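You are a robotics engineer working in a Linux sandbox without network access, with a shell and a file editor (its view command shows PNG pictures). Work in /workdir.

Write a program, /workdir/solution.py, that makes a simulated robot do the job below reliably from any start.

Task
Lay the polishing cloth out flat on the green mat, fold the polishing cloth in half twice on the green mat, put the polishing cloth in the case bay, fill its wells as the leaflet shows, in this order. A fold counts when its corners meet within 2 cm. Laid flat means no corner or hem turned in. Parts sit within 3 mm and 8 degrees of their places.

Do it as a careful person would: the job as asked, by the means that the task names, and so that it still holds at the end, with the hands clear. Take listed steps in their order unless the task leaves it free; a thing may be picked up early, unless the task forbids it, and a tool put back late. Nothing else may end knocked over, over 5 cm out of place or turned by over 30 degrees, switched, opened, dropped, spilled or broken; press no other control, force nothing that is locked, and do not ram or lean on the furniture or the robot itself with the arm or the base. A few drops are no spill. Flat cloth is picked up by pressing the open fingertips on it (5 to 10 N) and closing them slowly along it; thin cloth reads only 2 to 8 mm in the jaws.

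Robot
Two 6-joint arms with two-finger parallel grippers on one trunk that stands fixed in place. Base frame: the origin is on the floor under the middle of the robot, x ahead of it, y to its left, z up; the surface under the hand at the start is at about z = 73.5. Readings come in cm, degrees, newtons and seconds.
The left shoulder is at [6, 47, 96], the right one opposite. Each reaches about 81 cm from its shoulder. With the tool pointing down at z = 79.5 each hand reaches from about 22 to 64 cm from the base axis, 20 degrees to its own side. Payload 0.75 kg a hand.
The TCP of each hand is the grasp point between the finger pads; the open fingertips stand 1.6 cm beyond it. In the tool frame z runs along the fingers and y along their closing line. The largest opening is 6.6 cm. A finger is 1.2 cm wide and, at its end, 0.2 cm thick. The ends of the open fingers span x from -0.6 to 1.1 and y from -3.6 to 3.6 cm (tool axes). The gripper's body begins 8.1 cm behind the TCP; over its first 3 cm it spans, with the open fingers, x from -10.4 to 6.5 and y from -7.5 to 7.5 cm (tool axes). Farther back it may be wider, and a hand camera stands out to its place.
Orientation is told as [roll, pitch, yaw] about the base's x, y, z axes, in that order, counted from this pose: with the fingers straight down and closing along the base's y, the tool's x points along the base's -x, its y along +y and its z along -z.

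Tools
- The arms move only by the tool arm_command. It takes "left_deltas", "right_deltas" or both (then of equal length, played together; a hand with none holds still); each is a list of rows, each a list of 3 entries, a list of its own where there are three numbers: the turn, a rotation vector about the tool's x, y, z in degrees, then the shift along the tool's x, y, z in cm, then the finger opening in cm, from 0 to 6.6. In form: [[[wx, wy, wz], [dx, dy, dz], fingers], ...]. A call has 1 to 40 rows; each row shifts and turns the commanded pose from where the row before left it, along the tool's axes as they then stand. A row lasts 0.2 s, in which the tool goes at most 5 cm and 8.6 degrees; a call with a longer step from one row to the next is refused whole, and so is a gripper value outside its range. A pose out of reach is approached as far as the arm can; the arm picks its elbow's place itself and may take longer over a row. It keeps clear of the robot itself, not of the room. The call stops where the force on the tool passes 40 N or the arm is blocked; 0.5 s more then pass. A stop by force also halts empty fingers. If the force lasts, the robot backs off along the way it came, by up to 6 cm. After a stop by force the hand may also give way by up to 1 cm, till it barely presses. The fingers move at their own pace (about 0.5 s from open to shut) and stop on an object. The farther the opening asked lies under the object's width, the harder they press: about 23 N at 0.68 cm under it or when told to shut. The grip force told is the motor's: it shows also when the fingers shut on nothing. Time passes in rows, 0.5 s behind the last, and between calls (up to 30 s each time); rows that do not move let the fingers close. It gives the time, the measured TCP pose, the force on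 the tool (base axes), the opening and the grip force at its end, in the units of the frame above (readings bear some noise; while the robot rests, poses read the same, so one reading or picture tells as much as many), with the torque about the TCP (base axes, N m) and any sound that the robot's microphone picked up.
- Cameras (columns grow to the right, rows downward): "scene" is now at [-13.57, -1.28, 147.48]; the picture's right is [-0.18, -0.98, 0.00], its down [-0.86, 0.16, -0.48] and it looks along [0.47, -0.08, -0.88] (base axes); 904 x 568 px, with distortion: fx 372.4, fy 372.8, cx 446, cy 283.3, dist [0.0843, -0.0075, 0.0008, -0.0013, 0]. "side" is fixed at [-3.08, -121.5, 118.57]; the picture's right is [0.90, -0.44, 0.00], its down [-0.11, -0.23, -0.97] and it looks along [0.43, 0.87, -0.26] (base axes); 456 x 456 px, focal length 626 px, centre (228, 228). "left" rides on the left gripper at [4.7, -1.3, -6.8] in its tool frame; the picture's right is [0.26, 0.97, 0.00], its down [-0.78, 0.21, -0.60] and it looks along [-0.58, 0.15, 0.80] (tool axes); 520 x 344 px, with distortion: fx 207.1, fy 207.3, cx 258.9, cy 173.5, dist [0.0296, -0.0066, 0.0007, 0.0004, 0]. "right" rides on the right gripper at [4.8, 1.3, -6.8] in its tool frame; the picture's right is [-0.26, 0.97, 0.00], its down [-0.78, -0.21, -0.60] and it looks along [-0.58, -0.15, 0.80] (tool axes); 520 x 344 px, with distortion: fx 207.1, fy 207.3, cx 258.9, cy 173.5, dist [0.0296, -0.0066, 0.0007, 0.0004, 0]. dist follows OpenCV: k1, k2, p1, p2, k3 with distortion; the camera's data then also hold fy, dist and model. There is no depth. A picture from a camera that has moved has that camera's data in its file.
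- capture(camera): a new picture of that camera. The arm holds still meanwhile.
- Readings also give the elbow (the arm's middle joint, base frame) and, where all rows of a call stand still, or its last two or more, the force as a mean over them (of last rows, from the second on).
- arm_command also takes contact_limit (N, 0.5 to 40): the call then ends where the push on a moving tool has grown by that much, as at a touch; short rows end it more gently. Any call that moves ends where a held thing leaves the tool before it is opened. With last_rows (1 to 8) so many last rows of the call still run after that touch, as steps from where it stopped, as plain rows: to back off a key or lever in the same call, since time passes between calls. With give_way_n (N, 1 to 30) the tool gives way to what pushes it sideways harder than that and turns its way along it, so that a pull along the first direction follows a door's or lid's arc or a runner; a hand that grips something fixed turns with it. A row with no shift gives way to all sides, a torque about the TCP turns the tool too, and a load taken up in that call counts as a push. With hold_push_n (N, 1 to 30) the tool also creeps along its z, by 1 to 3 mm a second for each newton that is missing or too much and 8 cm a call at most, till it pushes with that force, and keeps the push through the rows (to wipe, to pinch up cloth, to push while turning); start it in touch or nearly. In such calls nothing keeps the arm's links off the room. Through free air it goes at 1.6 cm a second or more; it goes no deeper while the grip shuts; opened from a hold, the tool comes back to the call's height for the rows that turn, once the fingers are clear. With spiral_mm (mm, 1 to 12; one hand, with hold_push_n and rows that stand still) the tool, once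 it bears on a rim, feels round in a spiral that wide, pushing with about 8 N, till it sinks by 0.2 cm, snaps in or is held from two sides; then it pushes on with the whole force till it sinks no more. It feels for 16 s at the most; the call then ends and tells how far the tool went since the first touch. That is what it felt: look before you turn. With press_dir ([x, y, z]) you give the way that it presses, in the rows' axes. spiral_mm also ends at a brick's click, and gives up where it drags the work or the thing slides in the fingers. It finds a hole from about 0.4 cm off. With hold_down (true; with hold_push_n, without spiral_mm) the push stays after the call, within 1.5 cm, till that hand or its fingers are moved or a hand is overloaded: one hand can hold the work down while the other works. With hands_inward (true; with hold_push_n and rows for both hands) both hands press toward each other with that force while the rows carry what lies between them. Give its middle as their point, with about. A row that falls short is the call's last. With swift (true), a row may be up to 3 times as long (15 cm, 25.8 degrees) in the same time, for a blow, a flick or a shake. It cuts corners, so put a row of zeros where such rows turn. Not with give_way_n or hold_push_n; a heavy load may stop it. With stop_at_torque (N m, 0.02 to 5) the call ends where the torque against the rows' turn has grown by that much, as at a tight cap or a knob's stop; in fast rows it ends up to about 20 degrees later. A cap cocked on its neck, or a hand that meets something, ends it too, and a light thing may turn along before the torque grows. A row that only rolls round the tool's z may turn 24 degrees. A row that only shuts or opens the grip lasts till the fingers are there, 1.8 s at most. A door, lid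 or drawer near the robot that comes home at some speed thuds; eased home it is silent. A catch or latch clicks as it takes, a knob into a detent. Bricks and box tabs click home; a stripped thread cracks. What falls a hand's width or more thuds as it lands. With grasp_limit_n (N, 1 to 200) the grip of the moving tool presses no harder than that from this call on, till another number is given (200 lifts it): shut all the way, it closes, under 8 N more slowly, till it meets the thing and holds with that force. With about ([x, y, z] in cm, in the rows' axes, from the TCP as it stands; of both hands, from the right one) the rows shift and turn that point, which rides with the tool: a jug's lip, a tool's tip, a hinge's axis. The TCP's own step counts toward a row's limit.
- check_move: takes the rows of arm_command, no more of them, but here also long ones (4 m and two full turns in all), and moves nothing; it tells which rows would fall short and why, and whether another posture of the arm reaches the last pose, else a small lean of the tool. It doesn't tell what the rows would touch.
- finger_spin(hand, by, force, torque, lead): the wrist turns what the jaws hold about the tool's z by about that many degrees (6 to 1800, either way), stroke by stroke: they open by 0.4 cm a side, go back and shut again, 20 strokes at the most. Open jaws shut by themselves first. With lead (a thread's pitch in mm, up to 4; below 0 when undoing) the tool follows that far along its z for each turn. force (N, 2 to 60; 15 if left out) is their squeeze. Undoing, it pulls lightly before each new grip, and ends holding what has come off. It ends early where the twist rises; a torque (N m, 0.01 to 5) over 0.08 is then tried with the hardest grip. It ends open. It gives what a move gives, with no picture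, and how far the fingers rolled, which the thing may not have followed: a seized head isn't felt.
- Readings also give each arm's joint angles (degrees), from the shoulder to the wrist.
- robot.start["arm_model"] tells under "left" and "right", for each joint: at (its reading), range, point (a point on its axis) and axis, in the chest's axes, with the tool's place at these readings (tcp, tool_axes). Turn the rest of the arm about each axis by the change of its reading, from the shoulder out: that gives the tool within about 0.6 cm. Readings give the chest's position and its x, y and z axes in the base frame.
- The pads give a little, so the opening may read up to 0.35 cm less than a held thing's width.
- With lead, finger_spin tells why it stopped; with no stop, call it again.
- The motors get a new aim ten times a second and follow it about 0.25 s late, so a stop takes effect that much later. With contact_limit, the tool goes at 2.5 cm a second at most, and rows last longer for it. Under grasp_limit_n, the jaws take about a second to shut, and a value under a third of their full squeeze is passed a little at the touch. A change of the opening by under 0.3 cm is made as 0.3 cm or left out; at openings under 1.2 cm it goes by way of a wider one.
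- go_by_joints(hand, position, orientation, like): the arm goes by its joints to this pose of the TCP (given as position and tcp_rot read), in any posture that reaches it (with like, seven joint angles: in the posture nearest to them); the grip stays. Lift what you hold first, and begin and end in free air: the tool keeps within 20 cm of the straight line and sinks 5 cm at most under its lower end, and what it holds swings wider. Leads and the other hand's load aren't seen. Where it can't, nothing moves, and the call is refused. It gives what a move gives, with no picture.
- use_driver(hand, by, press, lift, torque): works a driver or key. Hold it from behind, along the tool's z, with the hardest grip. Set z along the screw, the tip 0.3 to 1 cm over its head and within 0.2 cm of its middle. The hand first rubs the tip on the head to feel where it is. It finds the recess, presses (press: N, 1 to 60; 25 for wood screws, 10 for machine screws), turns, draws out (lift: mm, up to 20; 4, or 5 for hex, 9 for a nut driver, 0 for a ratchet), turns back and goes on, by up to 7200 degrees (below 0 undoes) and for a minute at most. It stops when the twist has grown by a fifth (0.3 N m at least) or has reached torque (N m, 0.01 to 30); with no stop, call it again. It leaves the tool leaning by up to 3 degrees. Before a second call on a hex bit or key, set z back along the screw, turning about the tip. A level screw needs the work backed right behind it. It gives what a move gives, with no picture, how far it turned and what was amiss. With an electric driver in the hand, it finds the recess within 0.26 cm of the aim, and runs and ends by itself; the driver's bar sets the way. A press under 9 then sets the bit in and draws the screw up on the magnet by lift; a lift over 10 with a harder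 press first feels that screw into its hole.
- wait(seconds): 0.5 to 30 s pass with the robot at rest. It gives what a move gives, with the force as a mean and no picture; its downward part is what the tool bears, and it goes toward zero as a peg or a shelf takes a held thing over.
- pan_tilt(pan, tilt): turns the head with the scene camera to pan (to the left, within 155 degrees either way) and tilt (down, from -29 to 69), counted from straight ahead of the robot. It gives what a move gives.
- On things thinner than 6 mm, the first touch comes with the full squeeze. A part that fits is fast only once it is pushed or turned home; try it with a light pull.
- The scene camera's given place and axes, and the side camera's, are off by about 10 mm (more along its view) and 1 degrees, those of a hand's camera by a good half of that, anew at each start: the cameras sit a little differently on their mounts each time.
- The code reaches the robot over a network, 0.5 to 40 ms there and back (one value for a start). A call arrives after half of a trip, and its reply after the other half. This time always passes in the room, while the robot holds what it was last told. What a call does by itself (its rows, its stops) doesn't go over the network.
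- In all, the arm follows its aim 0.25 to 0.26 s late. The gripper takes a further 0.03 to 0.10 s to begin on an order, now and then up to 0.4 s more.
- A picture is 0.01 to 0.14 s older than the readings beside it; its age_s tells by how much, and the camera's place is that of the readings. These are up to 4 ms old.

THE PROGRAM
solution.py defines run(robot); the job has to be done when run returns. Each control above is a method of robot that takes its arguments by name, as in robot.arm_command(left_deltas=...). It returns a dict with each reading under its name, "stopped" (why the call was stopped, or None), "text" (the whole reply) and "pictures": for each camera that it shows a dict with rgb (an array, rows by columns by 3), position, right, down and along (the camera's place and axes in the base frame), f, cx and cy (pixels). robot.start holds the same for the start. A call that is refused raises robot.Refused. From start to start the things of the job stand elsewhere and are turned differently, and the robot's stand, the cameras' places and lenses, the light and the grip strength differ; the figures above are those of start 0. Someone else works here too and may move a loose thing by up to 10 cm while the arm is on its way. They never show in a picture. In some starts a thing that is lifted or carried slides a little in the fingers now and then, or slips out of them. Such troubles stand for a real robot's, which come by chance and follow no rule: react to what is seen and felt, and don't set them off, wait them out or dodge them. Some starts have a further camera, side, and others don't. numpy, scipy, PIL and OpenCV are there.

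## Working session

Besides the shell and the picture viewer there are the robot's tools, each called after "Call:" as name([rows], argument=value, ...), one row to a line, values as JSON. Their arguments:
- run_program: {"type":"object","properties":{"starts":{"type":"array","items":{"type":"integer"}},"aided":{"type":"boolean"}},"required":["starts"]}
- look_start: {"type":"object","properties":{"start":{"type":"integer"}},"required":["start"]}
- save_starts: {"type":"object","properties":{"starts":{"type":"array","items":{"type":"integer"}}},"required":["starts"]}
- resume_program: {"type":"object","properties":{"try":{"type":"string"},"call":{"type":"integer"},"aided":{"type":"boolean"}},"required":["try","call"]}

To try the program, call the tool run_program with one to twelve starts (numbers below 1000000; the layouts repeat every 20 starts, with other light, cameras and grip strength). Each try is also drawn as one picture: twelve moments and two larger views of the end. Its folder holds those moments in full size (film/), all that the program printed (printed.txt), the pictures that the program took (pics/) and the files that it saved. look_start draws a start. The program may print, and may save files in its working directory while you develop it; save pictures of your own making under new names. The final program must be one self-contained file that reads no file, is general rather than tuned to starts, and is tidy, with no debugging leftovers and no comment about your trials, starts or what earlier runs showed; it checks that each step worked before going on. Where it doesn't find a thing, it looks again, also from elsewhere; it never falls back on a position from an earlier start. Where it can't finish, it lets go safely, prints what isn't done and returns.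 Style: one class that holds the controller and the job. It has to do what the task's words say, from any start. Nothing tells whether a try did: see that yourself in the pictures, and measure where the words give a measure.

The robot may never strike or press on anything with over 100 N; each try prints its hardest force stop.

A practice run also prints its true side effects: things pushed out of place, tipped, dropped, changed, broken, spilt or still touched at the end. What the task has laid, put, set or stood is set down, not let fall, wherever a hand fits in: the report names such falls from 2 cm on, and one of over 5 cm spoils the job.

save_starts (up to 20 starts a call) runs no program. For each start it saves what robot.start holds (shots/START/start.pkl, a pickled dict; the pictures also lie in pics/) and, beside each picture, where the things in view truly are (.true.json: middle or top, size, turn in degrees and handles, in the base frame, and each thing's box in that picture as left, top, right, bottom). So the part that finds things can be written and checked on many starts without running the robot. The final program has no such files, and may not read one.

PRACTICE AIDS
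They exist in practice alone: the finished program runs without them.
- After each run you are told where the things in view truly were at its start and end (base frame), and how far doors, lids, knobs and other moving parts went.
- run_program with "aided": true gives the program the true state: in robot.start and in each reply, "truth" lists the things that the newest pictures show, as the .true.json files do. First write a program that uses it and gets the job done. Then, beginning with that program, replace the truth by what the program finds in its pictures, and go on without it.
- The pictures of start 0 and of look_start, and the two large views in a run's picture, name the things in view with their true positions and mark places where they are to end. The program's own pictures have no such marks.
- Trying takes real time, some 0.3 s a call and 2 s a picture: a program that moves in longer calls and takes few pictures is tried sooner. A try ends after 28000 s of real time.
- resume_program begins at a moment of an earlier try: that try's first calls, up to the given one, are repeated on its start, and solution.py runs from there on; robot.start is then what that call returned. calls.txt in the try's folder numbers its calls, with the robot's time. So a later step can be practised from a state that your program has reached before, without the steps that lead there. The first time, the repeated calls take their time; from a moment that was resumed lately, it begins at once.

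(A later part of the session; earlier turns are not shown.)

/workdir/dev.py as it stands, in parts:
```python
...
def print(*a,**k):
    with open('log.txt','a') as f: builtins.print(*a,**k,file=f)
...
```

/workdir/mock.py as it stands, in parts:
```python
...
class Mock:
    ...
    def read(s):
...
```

```bash
cd /workdir; cat > tmp/v1.py <<'E'
import sys,re,glob,json
from PIL import Image, ImageDraw
import numpy as np
ims=[]
for r in sorted(glob.glob('runs/113_start*')):
    L=open(r+'/log.txt',errors='ignore').read()
    m=re.search(r'\[(\d+)\] R spots',L); n=int(m.group(1))
    f=[p for p in sorted(glob.glob(r+'/pics/*_left.png')) if int(p.split('/')[-1][:3])>n][0]
    im=Image.open(f).rotate(180).crop((110,60,410,330)).resize((480,432),Image.LANCZOS); ImageDraw.Draw(im).text((4,4),f[9:],fill=(255,255,0)); ims.append(im)
    print(r[-3:],[l[:200] for l in L[m.start():].split('\n')[:7] if 'down off' in l or 'corner' in l][:3])
m=Image.new('RGB',(480*4,432*3))
for i,im in enumerate(ims): m.paste(im,(i%4*480,i//4*432))
m.save('tmp/m.png')
E
python3 tmp/v1.py; sed -n '/def corner_from_hand/,/^    def [a-z_]*(.*):$/p' src/30_cloth_sight.py; cat src/30_cloth_sight.py | sed -n 1,140p
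```

```text
740 ['[135] down off [array([-0.1 ,  0.07,  0.42]), array([0.16, 0.1 , 0.07])] t=176.1 | l at [-15.1  -8.7   0.4] lag [-0.5  0.4 -1.5] yaw -46 lean 33 F [-4.4, 10.3, 17.8] op 6.02 gf 0.2 | r at [ -4.6 -14.1']
742 ['[137] down off [array([-0.03, -0.12,  0.22]), array([0.01, 0.04, 0.12])] t=179.5 | l at [-15.3  -8.5   0.2] lag [-0.6  0.1 -1.1] yaw -49 lean 33 F [-4.5, 9.7, 15.1] op 5.9 gf 0.0 | r at [ -4.  -13.5  ']
744 ['[136] down off [array([-0.12, -0.13,  0.39]), array([-0.06,  0.05,  0.01])] t=181.9 | l at [-16.3  -9.4   0.4] lag [-0.6  0.3 -2.2] yaw -18 lean 37 F [-7.4, 19.2, 17.4] op 6.02 gf 2.7 | r at [ -4.5 -1']
746 ['[136] down off [array([0.68, 0.27, 0.58]), array([ 0.05, -0.04,  0.07])] t=180.5 | l at [-15.4  -9.4   0.6] lag [-0.9  1.  -2.5] yaw -45 lean 34 F [-6.8, 12.9, 25.3] op 6.02 gf 1.0 | r at [ -4.7 -14.3']
747 ['[135] down off [array([-0.16, -0.22,  0.69]), array([0.05, 0.08, 0.07])] t=180.2 | l at [-14.9 -10.    0.7] lag [-1.2  1.  -3.4] yaw -29 lean 40 F [-5.7, 13.6, 21.9] op 6.08 gf 2.5 | r at [ -4.4 -14. ']
750 ['[141] down off [array([-0.05,  0.04,  0.57]), array([-0.08,  0.09,  0.26])] t=189.6 | l at [-14.2  -8.    0.6] lag [-0.5 -0.  -0.9] yaw -18 lean 33 F [-6.0, 9.2, 15.7] op 6.06 gf 1.9 | r at [ -3.9 -13']
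751 ['[192] down off [array([-0.01, -0.06,  0.34]), array([0.02, 0.08, 0.1 ])] t=246.0 | l at [-15.7  -7.9   0.3] lag [-0.5  0.1 -1.2] yaw -59 lean 33 F [-7.4, 8.5, 15.4] op 5.96 gf 0.0 | r at [ -5.2 -13.7 ']
753 ['[197] down off [array([ 0.2 , -0.06,  0.38]), array([0.01, 0.05, 0.13])] t=250.2 | l at [-15.1  -8.1   0.4] lag [-0.3  0.3 -1.2] yaw -27 lean 33 F [-8.3, 9.7, 17.6] op 6.06 gf 2.3 | r at [ -5.4 -13.8 ']
756 ['[145] down off [array([-0.15, -0.08,  0.62]), array([-0.1 , -0.  ,  0.01])] t=187.0 | l at [-15.  -10.4   0.6] lag [-1.4  0.8 -2.9] yaw -58 lean 41 F [-7.2, 13.5, 24.8] op 6.01 gf 0.4 | r at [ -5.2 -1']
757 ['[205] down off [array([-0.24, -0.1 ,  0.65]), array([ 0.15, -0.05,  0.12])] t=260.9 | l at [-14.7  -9.3   0.6] lag [-1.2  0.4 -2.6] yaw -22 lean 34 F [-5.9, 13.6, 26.2] op 6.12 gf 3.1 | r at [ -5.6 -1']
758 ['[170] down off [array([-0.15, -0.03,  0.5 ]), array([0.11, 0.15, 0.08])] t=226.1 | l at [-15.1  -9.3   0.5] lag [-0.8  0.1 -1.7] yaw -48 lean 39 F [-4.9, 11.7, 15.1] op 6.02 gf 0.8 | r at [ -4.  -13.4']
759 ['[132] down off [array([0.21, 0.11, 0.54]), array([0.03, 0.09, 0.05])] t=179.4 | l at [-14.5  -8.8   0.5] lag [-0.4  0.3 -1.7] yaw -24 lean 39 F [-7.2, 14.0, 16.7] op 6.02 gf 1.6 | r at [ -4.2 -13.3   ']
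    def corner_from_hand(self, hand, corner):
        """The same corner as the hand's camera shows it, or None if the cloth's edge is not there."""
        outline = self.cloth_outline(self.look_placed(hand), corner["tip"])
        if outline is None:
            return None

        def unlike(other):
            return norm(other["tip"] - corner["tip"]) / 3 + abs(wrap(other["yaw"] - corner["yaw"])) / 60

        best = min(self.corners_of(outline), key=unlike, default=None)
        if best and unlike(best) < 1.3:
            return best
        near = outline[0][outline[1] & (norm(outline[0] - corner["tip"]) < 3.5)]
        return dict(corner, tip=near[(near @ toward(corner["yaw"])).argmin()]) if len(near) else None

    # ------------------------------------------------------ seeing the cloth

    def behind_fingers(self, camera):
        """The pixels of a hand's picture that its fingers cover."""
        point, axes = self.pose_behind(camera)
        gap = self.reading[camera["name"] + "_opening"] / 2
        shape = np.array([[x, gap + y, z] for xs, ys, z in (((-0.6, 0.6), (-0.1, 0.3), 0.1), ((-2.4, 1.7), (0, 2.4), -5))
                          for x in xs for y in ys])
        covered = np.zeros(camera["rgb"].shape[:2], np.uint8)
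        for side in (1, -1):
            pixels = self.project(camera, point + (shape * vec(1, side, 1)) @ axes.T)
            cv2.fillConvexPoly(covered, cv2.convexHull(np.clip(pixels, -999, 1999).astype(np.int32)), 1)
        return covered

    def cloth_outline(self, camera, centre=None, z=MAT_Z + 0.1):
        """The cloth's outline from above, anticlockwise in steps of 0.2, and which of it is in plain view.

        With a centre, only the part near it. None if no cloth shows.
        """
        if centre is None:
            cell, (x, y) = 0.125, np.meshgrid(np.arange(-30, 32, 0.125), np.arange(-24, 52, 0.125))
        else:
            middle = (centre - self.mat) @ self.mat_axes
            cell, (x, y) = 0.06, np.meshgrid(*(middle[i] + np.arange(-11, 11, 0.06) for i in (0, 1)))
        ground = np.stack([x, y, np.full_like(x, z - MAT_Z)], -1) @ self.mat_axes.T + self.mat
        pixels = self.project(camera, ground)
        rgb = cv2.GaussianBlur(self.sample(camera["rgb"], pixels), (0, 0), 1)
        plain = 1 - (self.behind_fingers(camera) if camera["name"] in HANDS else 0 * camera["rgb"][..., 0])
        plain = (self.sample(plain.astype(np.float32), pixels) > 0.99).astype(np.uint8)
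        red, blue = self.chroma(rgb)
        over_mat = np.maximum(abs(x), abs(y)) < MAT / 2 - 0.6
        mask = np.where(over_mat, (red > 0.06) & (rgb[..., 0] > 35), (red > 0.29) & (red - blue > 0.62)) & plain
        mask = cv2.morphologyEx(mask, cv2.MORPH_CLOSE, np.ones((5, 5), np.uint8))
        outlines = cv2.findContours(mask, cv2.RETR_EXTERNAL, cv2.CHAIN_APPROX_NONE)[0]
        outline = max(outlines, key=cv2.contourArea, default=None)
        if outline is None or cv2.contourArea(outline) * cell ** 2 < (60 if centre is None else 6):
            return None
        if cv2.contourArea(outline, oriented=True) < 0:
            outline = outline[::-1]
        cells = outline[:, 0, 1], outline[:, 0, 0]
        plain = cv2.erode(plain, np.ones((7, 7), np.uint8), borderValue=0)[cells]
        points = sum(np.roll(ground[cells], shift, 0) for shift in (-2, -1, 0, 1, 2)) / 5
        length = np.r_[0, np.cumsum(norm(np.roll(points, -1, 0) - points))]
        stations = np.arange(0, length[-1], 0.2)
        points = np.stack([np.interp(stations, length[:-1], points[:, i]) for i in range(3)], -1)
        return points, np.interp(stations, length[:-1], plain) > 0.9

    @staticmethod
    def corners_of(outline):
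        """The outline's corners: tip, inward heading, angle, blunt (tip to outline) and both straight runs."""
        points, plain = outline
        ahead, behind = (unit(np.roll(points, shift, 0) - points) for shift in (-12, 12))
        sharp = np.where(np.cross(ahead, behind)[:, 2] > 0, (ahead * behind).sum(1), -1)
        peaks = sharp >= np.max([np.roll(sharp, shift) for shift in range(-10, 11)], 0)
        corners = []
        for i in np.flatnonzero(peaks & (sharp > -0.75) & plain):
            lines = []
            for way in (1, -1):
                run = (i + way * np.arange(4, 160)) % len(points)
                near = points[run[:15]][plain[run[:15]]]
                if len(near) < 7:
                    break
                along = np.linalg.svd(near - near.mean(0))[2][0]
                along = along * np.sign(along @ (near[-1] - near[0]))
                off = np.abs(np.cross(along, points[run] - near.mean(0))[:, 2])
                bent = np.flatnonzero(off > 0.25 + 0.016 * np.arange(len(run)))
                lines.append((near.mean(0), along, 0.2 * (4 + (bent[0] if len(bent) else len(run)))))
            if len(lines) < 2 or lines[0][1] @ lines[1][1] < -0.95:
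                continue
            (a, u, run_ahead), (b, v, run_behind) = lines
            tip = a + u * np.cross(b - a, v)[2] / np.cross(u, v)[2] if u @ v < 0.95 else points[i] - u
            blunt = norm(points - tip).min()
            corners.append({"tip": tip if blunt < 0.8 else points[i], "yaw": heading(u + v), "blunt": blunt,
                            "angle": np.degrees(np.arccos(u @ v)), "runs": (run_ahead, run_behind)})
        return corners

    @staticmethod
    def corner_doubt(corner):
        """How unlike a true corner of the cloth this is; under 1 it is a good one."""
        return (abs(corner["angle"] - 88) / 25 + max(0, corner["blunt"] - 0.3) / 0.4
                + max(0, 6 - min(corner["runs"])) / 4 + max(0, 12 - max(corner["runs"])) / 20)

    def sight_of(self, outline):
        """The cloth's outline, its corners (the best first), its area and its enclosing box."""
        flat = outline[0][:, :2].astype(np.float32)
        box = cv2.minAreaRect(flat)
        return {"outline": outline[0], "corners": sorted(self.corners_of(outline), key=self.corner_doubt),
                "area": cv2.contourArea(flat), "sides": sorted(box[1]),
                "box": np.array([at_height(p, MAT_Z) for p in cv2.boxPoints(box)])}

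    def see_cloth(self):
        """The sight of the cloth round the mat or else in the bay; None if it does not show."""
        for camera in self.scene_views():
            outline = self.cloth_outline(camera) or self.cloth_outline(camera, self.bay(), FLOOR_Z + 0.6)
            sight = outline and self.sight_of(outline)
            if sight and sight["area"] > 60:
                return sight
        return None

    def layer_step(self, camera, outline, way):
        """How plainly the hem of an upper layer shows, in percent, inside the edge that faces the heading way."""
        inside = np.zeros(camera["rgb"].shape[:2], np.float32)
        cv2.fillPoly(inside, [self.project(camera, outline).round().astype(np.int32)], 1)
        middle, steps = outline.mean(0), []
        band = grid(3.5, 9, 0.1).reshape(-1, 71, 3) + vec(((outline - middle) @ toward(way)).max() - 2.5, 0, 0)
        for slant in range(-12, 13, 4):
            pixels = self.project(camera, middle + band @ turn(UP * (way + slant)).T)
            light = np.log(self.sample(camera["rgb"], pixels) @ vec(1, 0.5, 0) + 5)
            shown = cv2.erode(1.0 * (self.sample(inside, pixels) > 0.99), np.ones((9, 9)))
            fine, broad = (cv2.GaussianBlur(light * shown, (0, 0), width, sigmaY=1)
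                           / (cv2.GaussianBlur(shown, (0, 0), width, sigmaY=1) + 1e-6) for width in (0.8, 2.5))
            steps.append(np.abs(cv2.blur((fine - broad) * shown, (1, 50))).max())
        return 100 * max(steps)

    def box_corner(self, sight, way):
        """The cloth's corner that lies farthest along the heading way; its doubt is high if it is amiss."""
        ideal = max(sight["box"], key=lambda p: p @ toward(way))
        corner = min(sight["corners"], key=lambda c: norm(c["tip"] - ideal), default=None)
        if corner is None or norm(corner["tip"] - ideal) > 4:
            return {"tip": ideal, "yaw": way + 180, "blunt": 4, "angle": 90, "runs": (0, 0)}
        return corner

    def overhang(self, sight):
        return np.abs((sight["outline"] - self.mat) @ self.mat_axes)[:, :2].max() - MAT / 2

    def corner_from_hand(self, hand, corner):
        """The same corner as the hand's camera shows it, or None if the cloth's edge is not there."""
        outline = self.cloth_outline(self.look_placed(hand), corner["tip"])
        if outline is None:
            return None

        def unlike(other):
            return norm(other["tip"] - corner["tip"]) / 3 + abs(wrap(other["yaw"] - corner["yaw"])) / 60

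        best = min(self.corners_of(outline), key=unlike, default=None)
        if best and unlike(best) < 1.3:
            return best
        near = outline[0][outline[1] & (norm(outline[0] - corner["tip"]) < 3.5)]
        return dict(corner, tip=near[(near @ toward(corner["yaw"])).argmin()]) if len(near) else None
```

View /workdir/tmp/m.png

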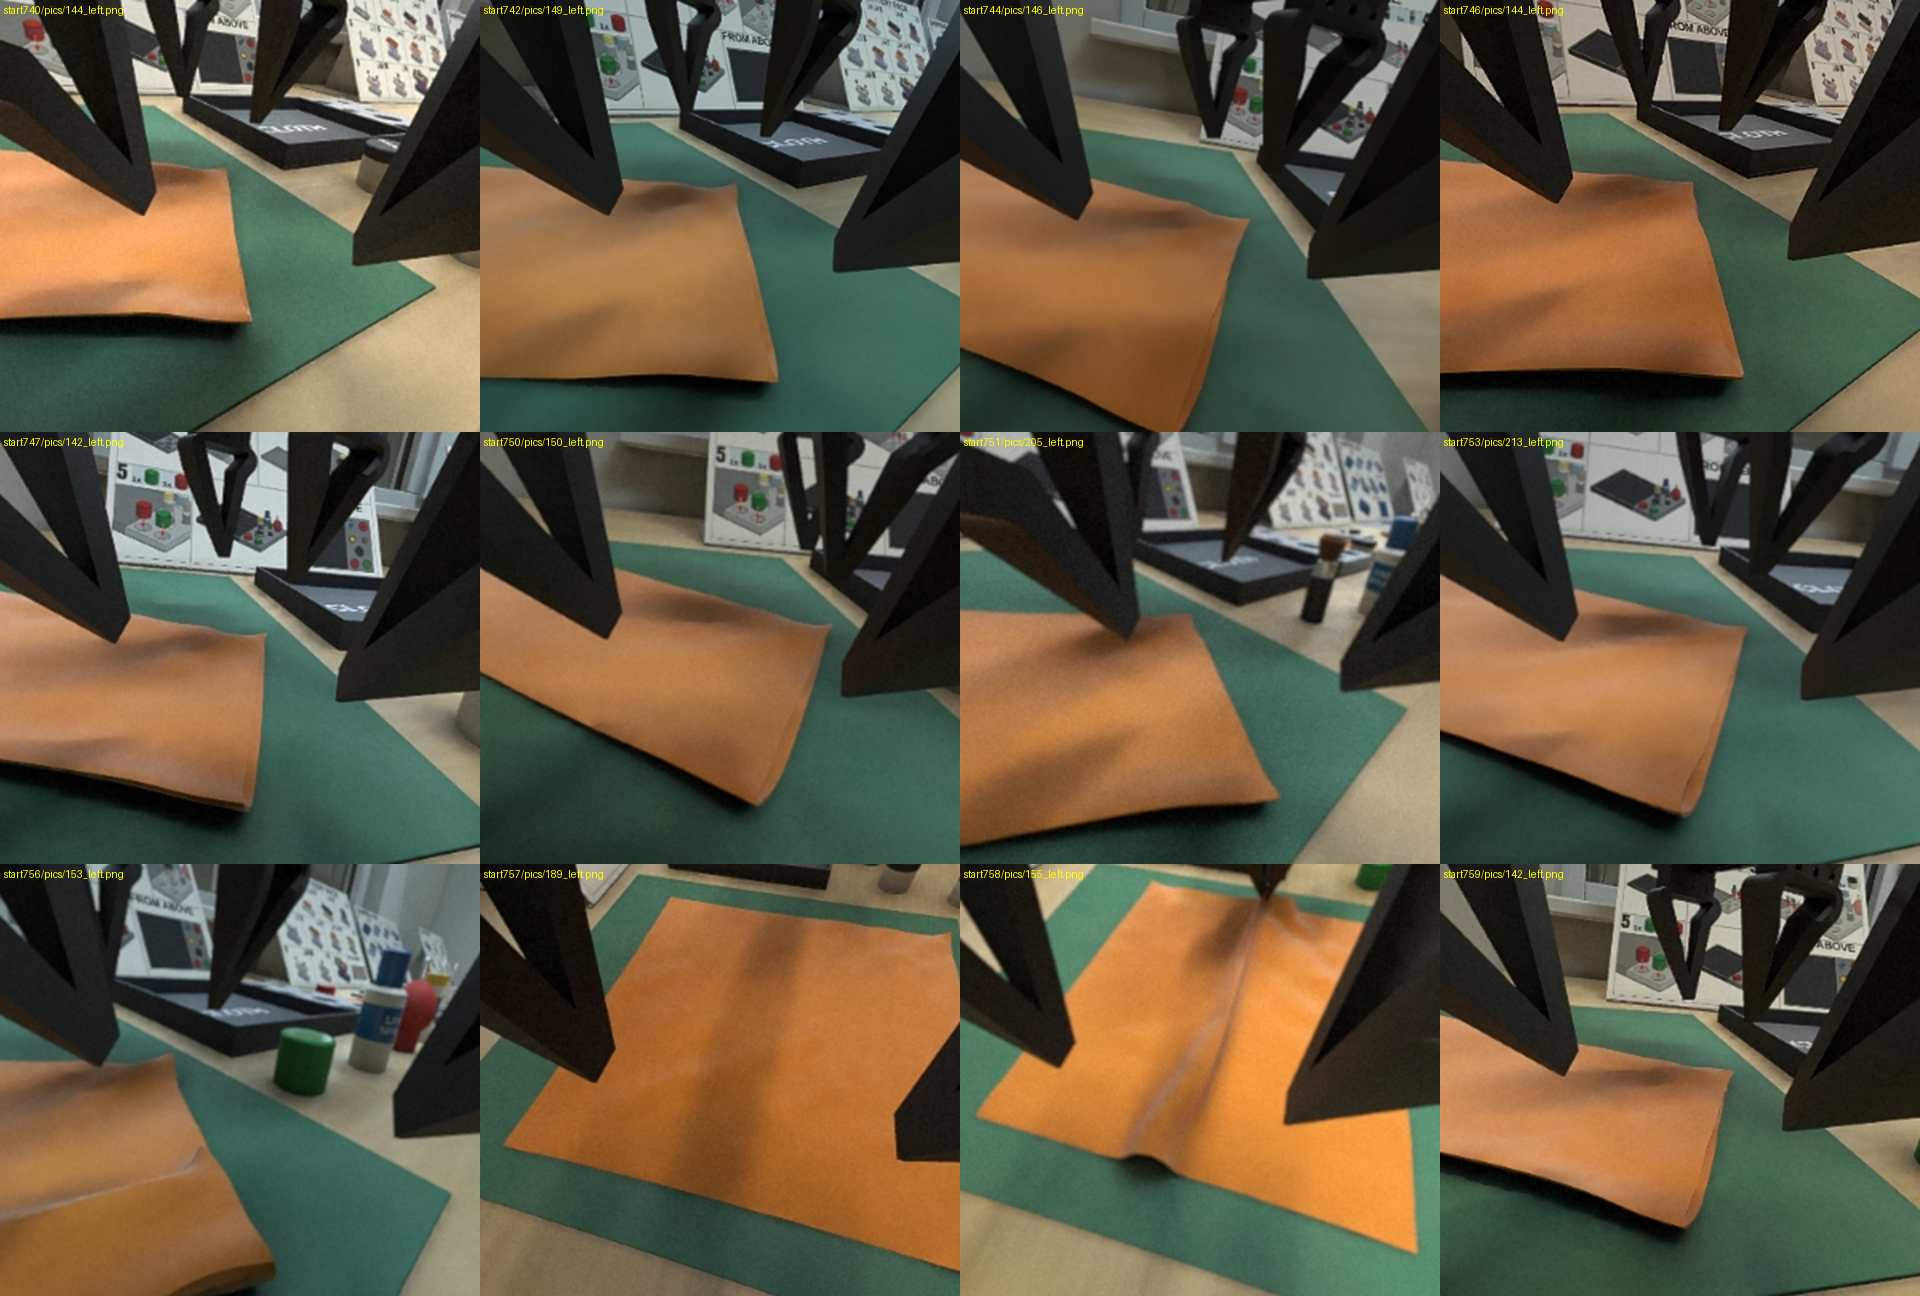

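```bash
cd /workdir; python3 - <<'E'
from PIL import Image
import glob
fs=['runs/113_start757/pics/275_right.png','runs/113_start757/pics/277_right.png']
m=Image.new('RGB',(1560,1100))
for i,f in enumerate(fs): m.paste(Image.open(f).rotate(180).resize((780,516),Image.LANCZOS),(i*780,0))
for i,k in enumerate((7,9,10)):
    im=Image.open('runs/113_start757/top_%02d.png'%k); m.paste(im.crop((300,120,560,400)).resize((520,560),Image.LANCZOS),(i*520,520))
m.save('tmp/m.png')
E
grep -a -n "\[24[5-9]\]\|\[25[0-9]\]" runs/113_start757/log.txt | cut -c1-250
```

```text
106:[256] miss [array([-0.07, -0.34])] t=314.1
107:[256] down off [array([0.07, 0.34, 0.21])] t=314.1 | r at [-1.  -7.9  0.4] lag [-0.3 -0.2 -1.8] yaw 92 lean 7 F [-7.5, -10.1, 17.4] op 2.69 gf 2.6
108:[259] pinch t=317.4 | r at [-1.9 -8.6  1. ] lag [0.8 0.3 1.8] yaw 92 lean 5 F [-0.2, -0.4, -0.9] op 0.0 gf 22.1
```

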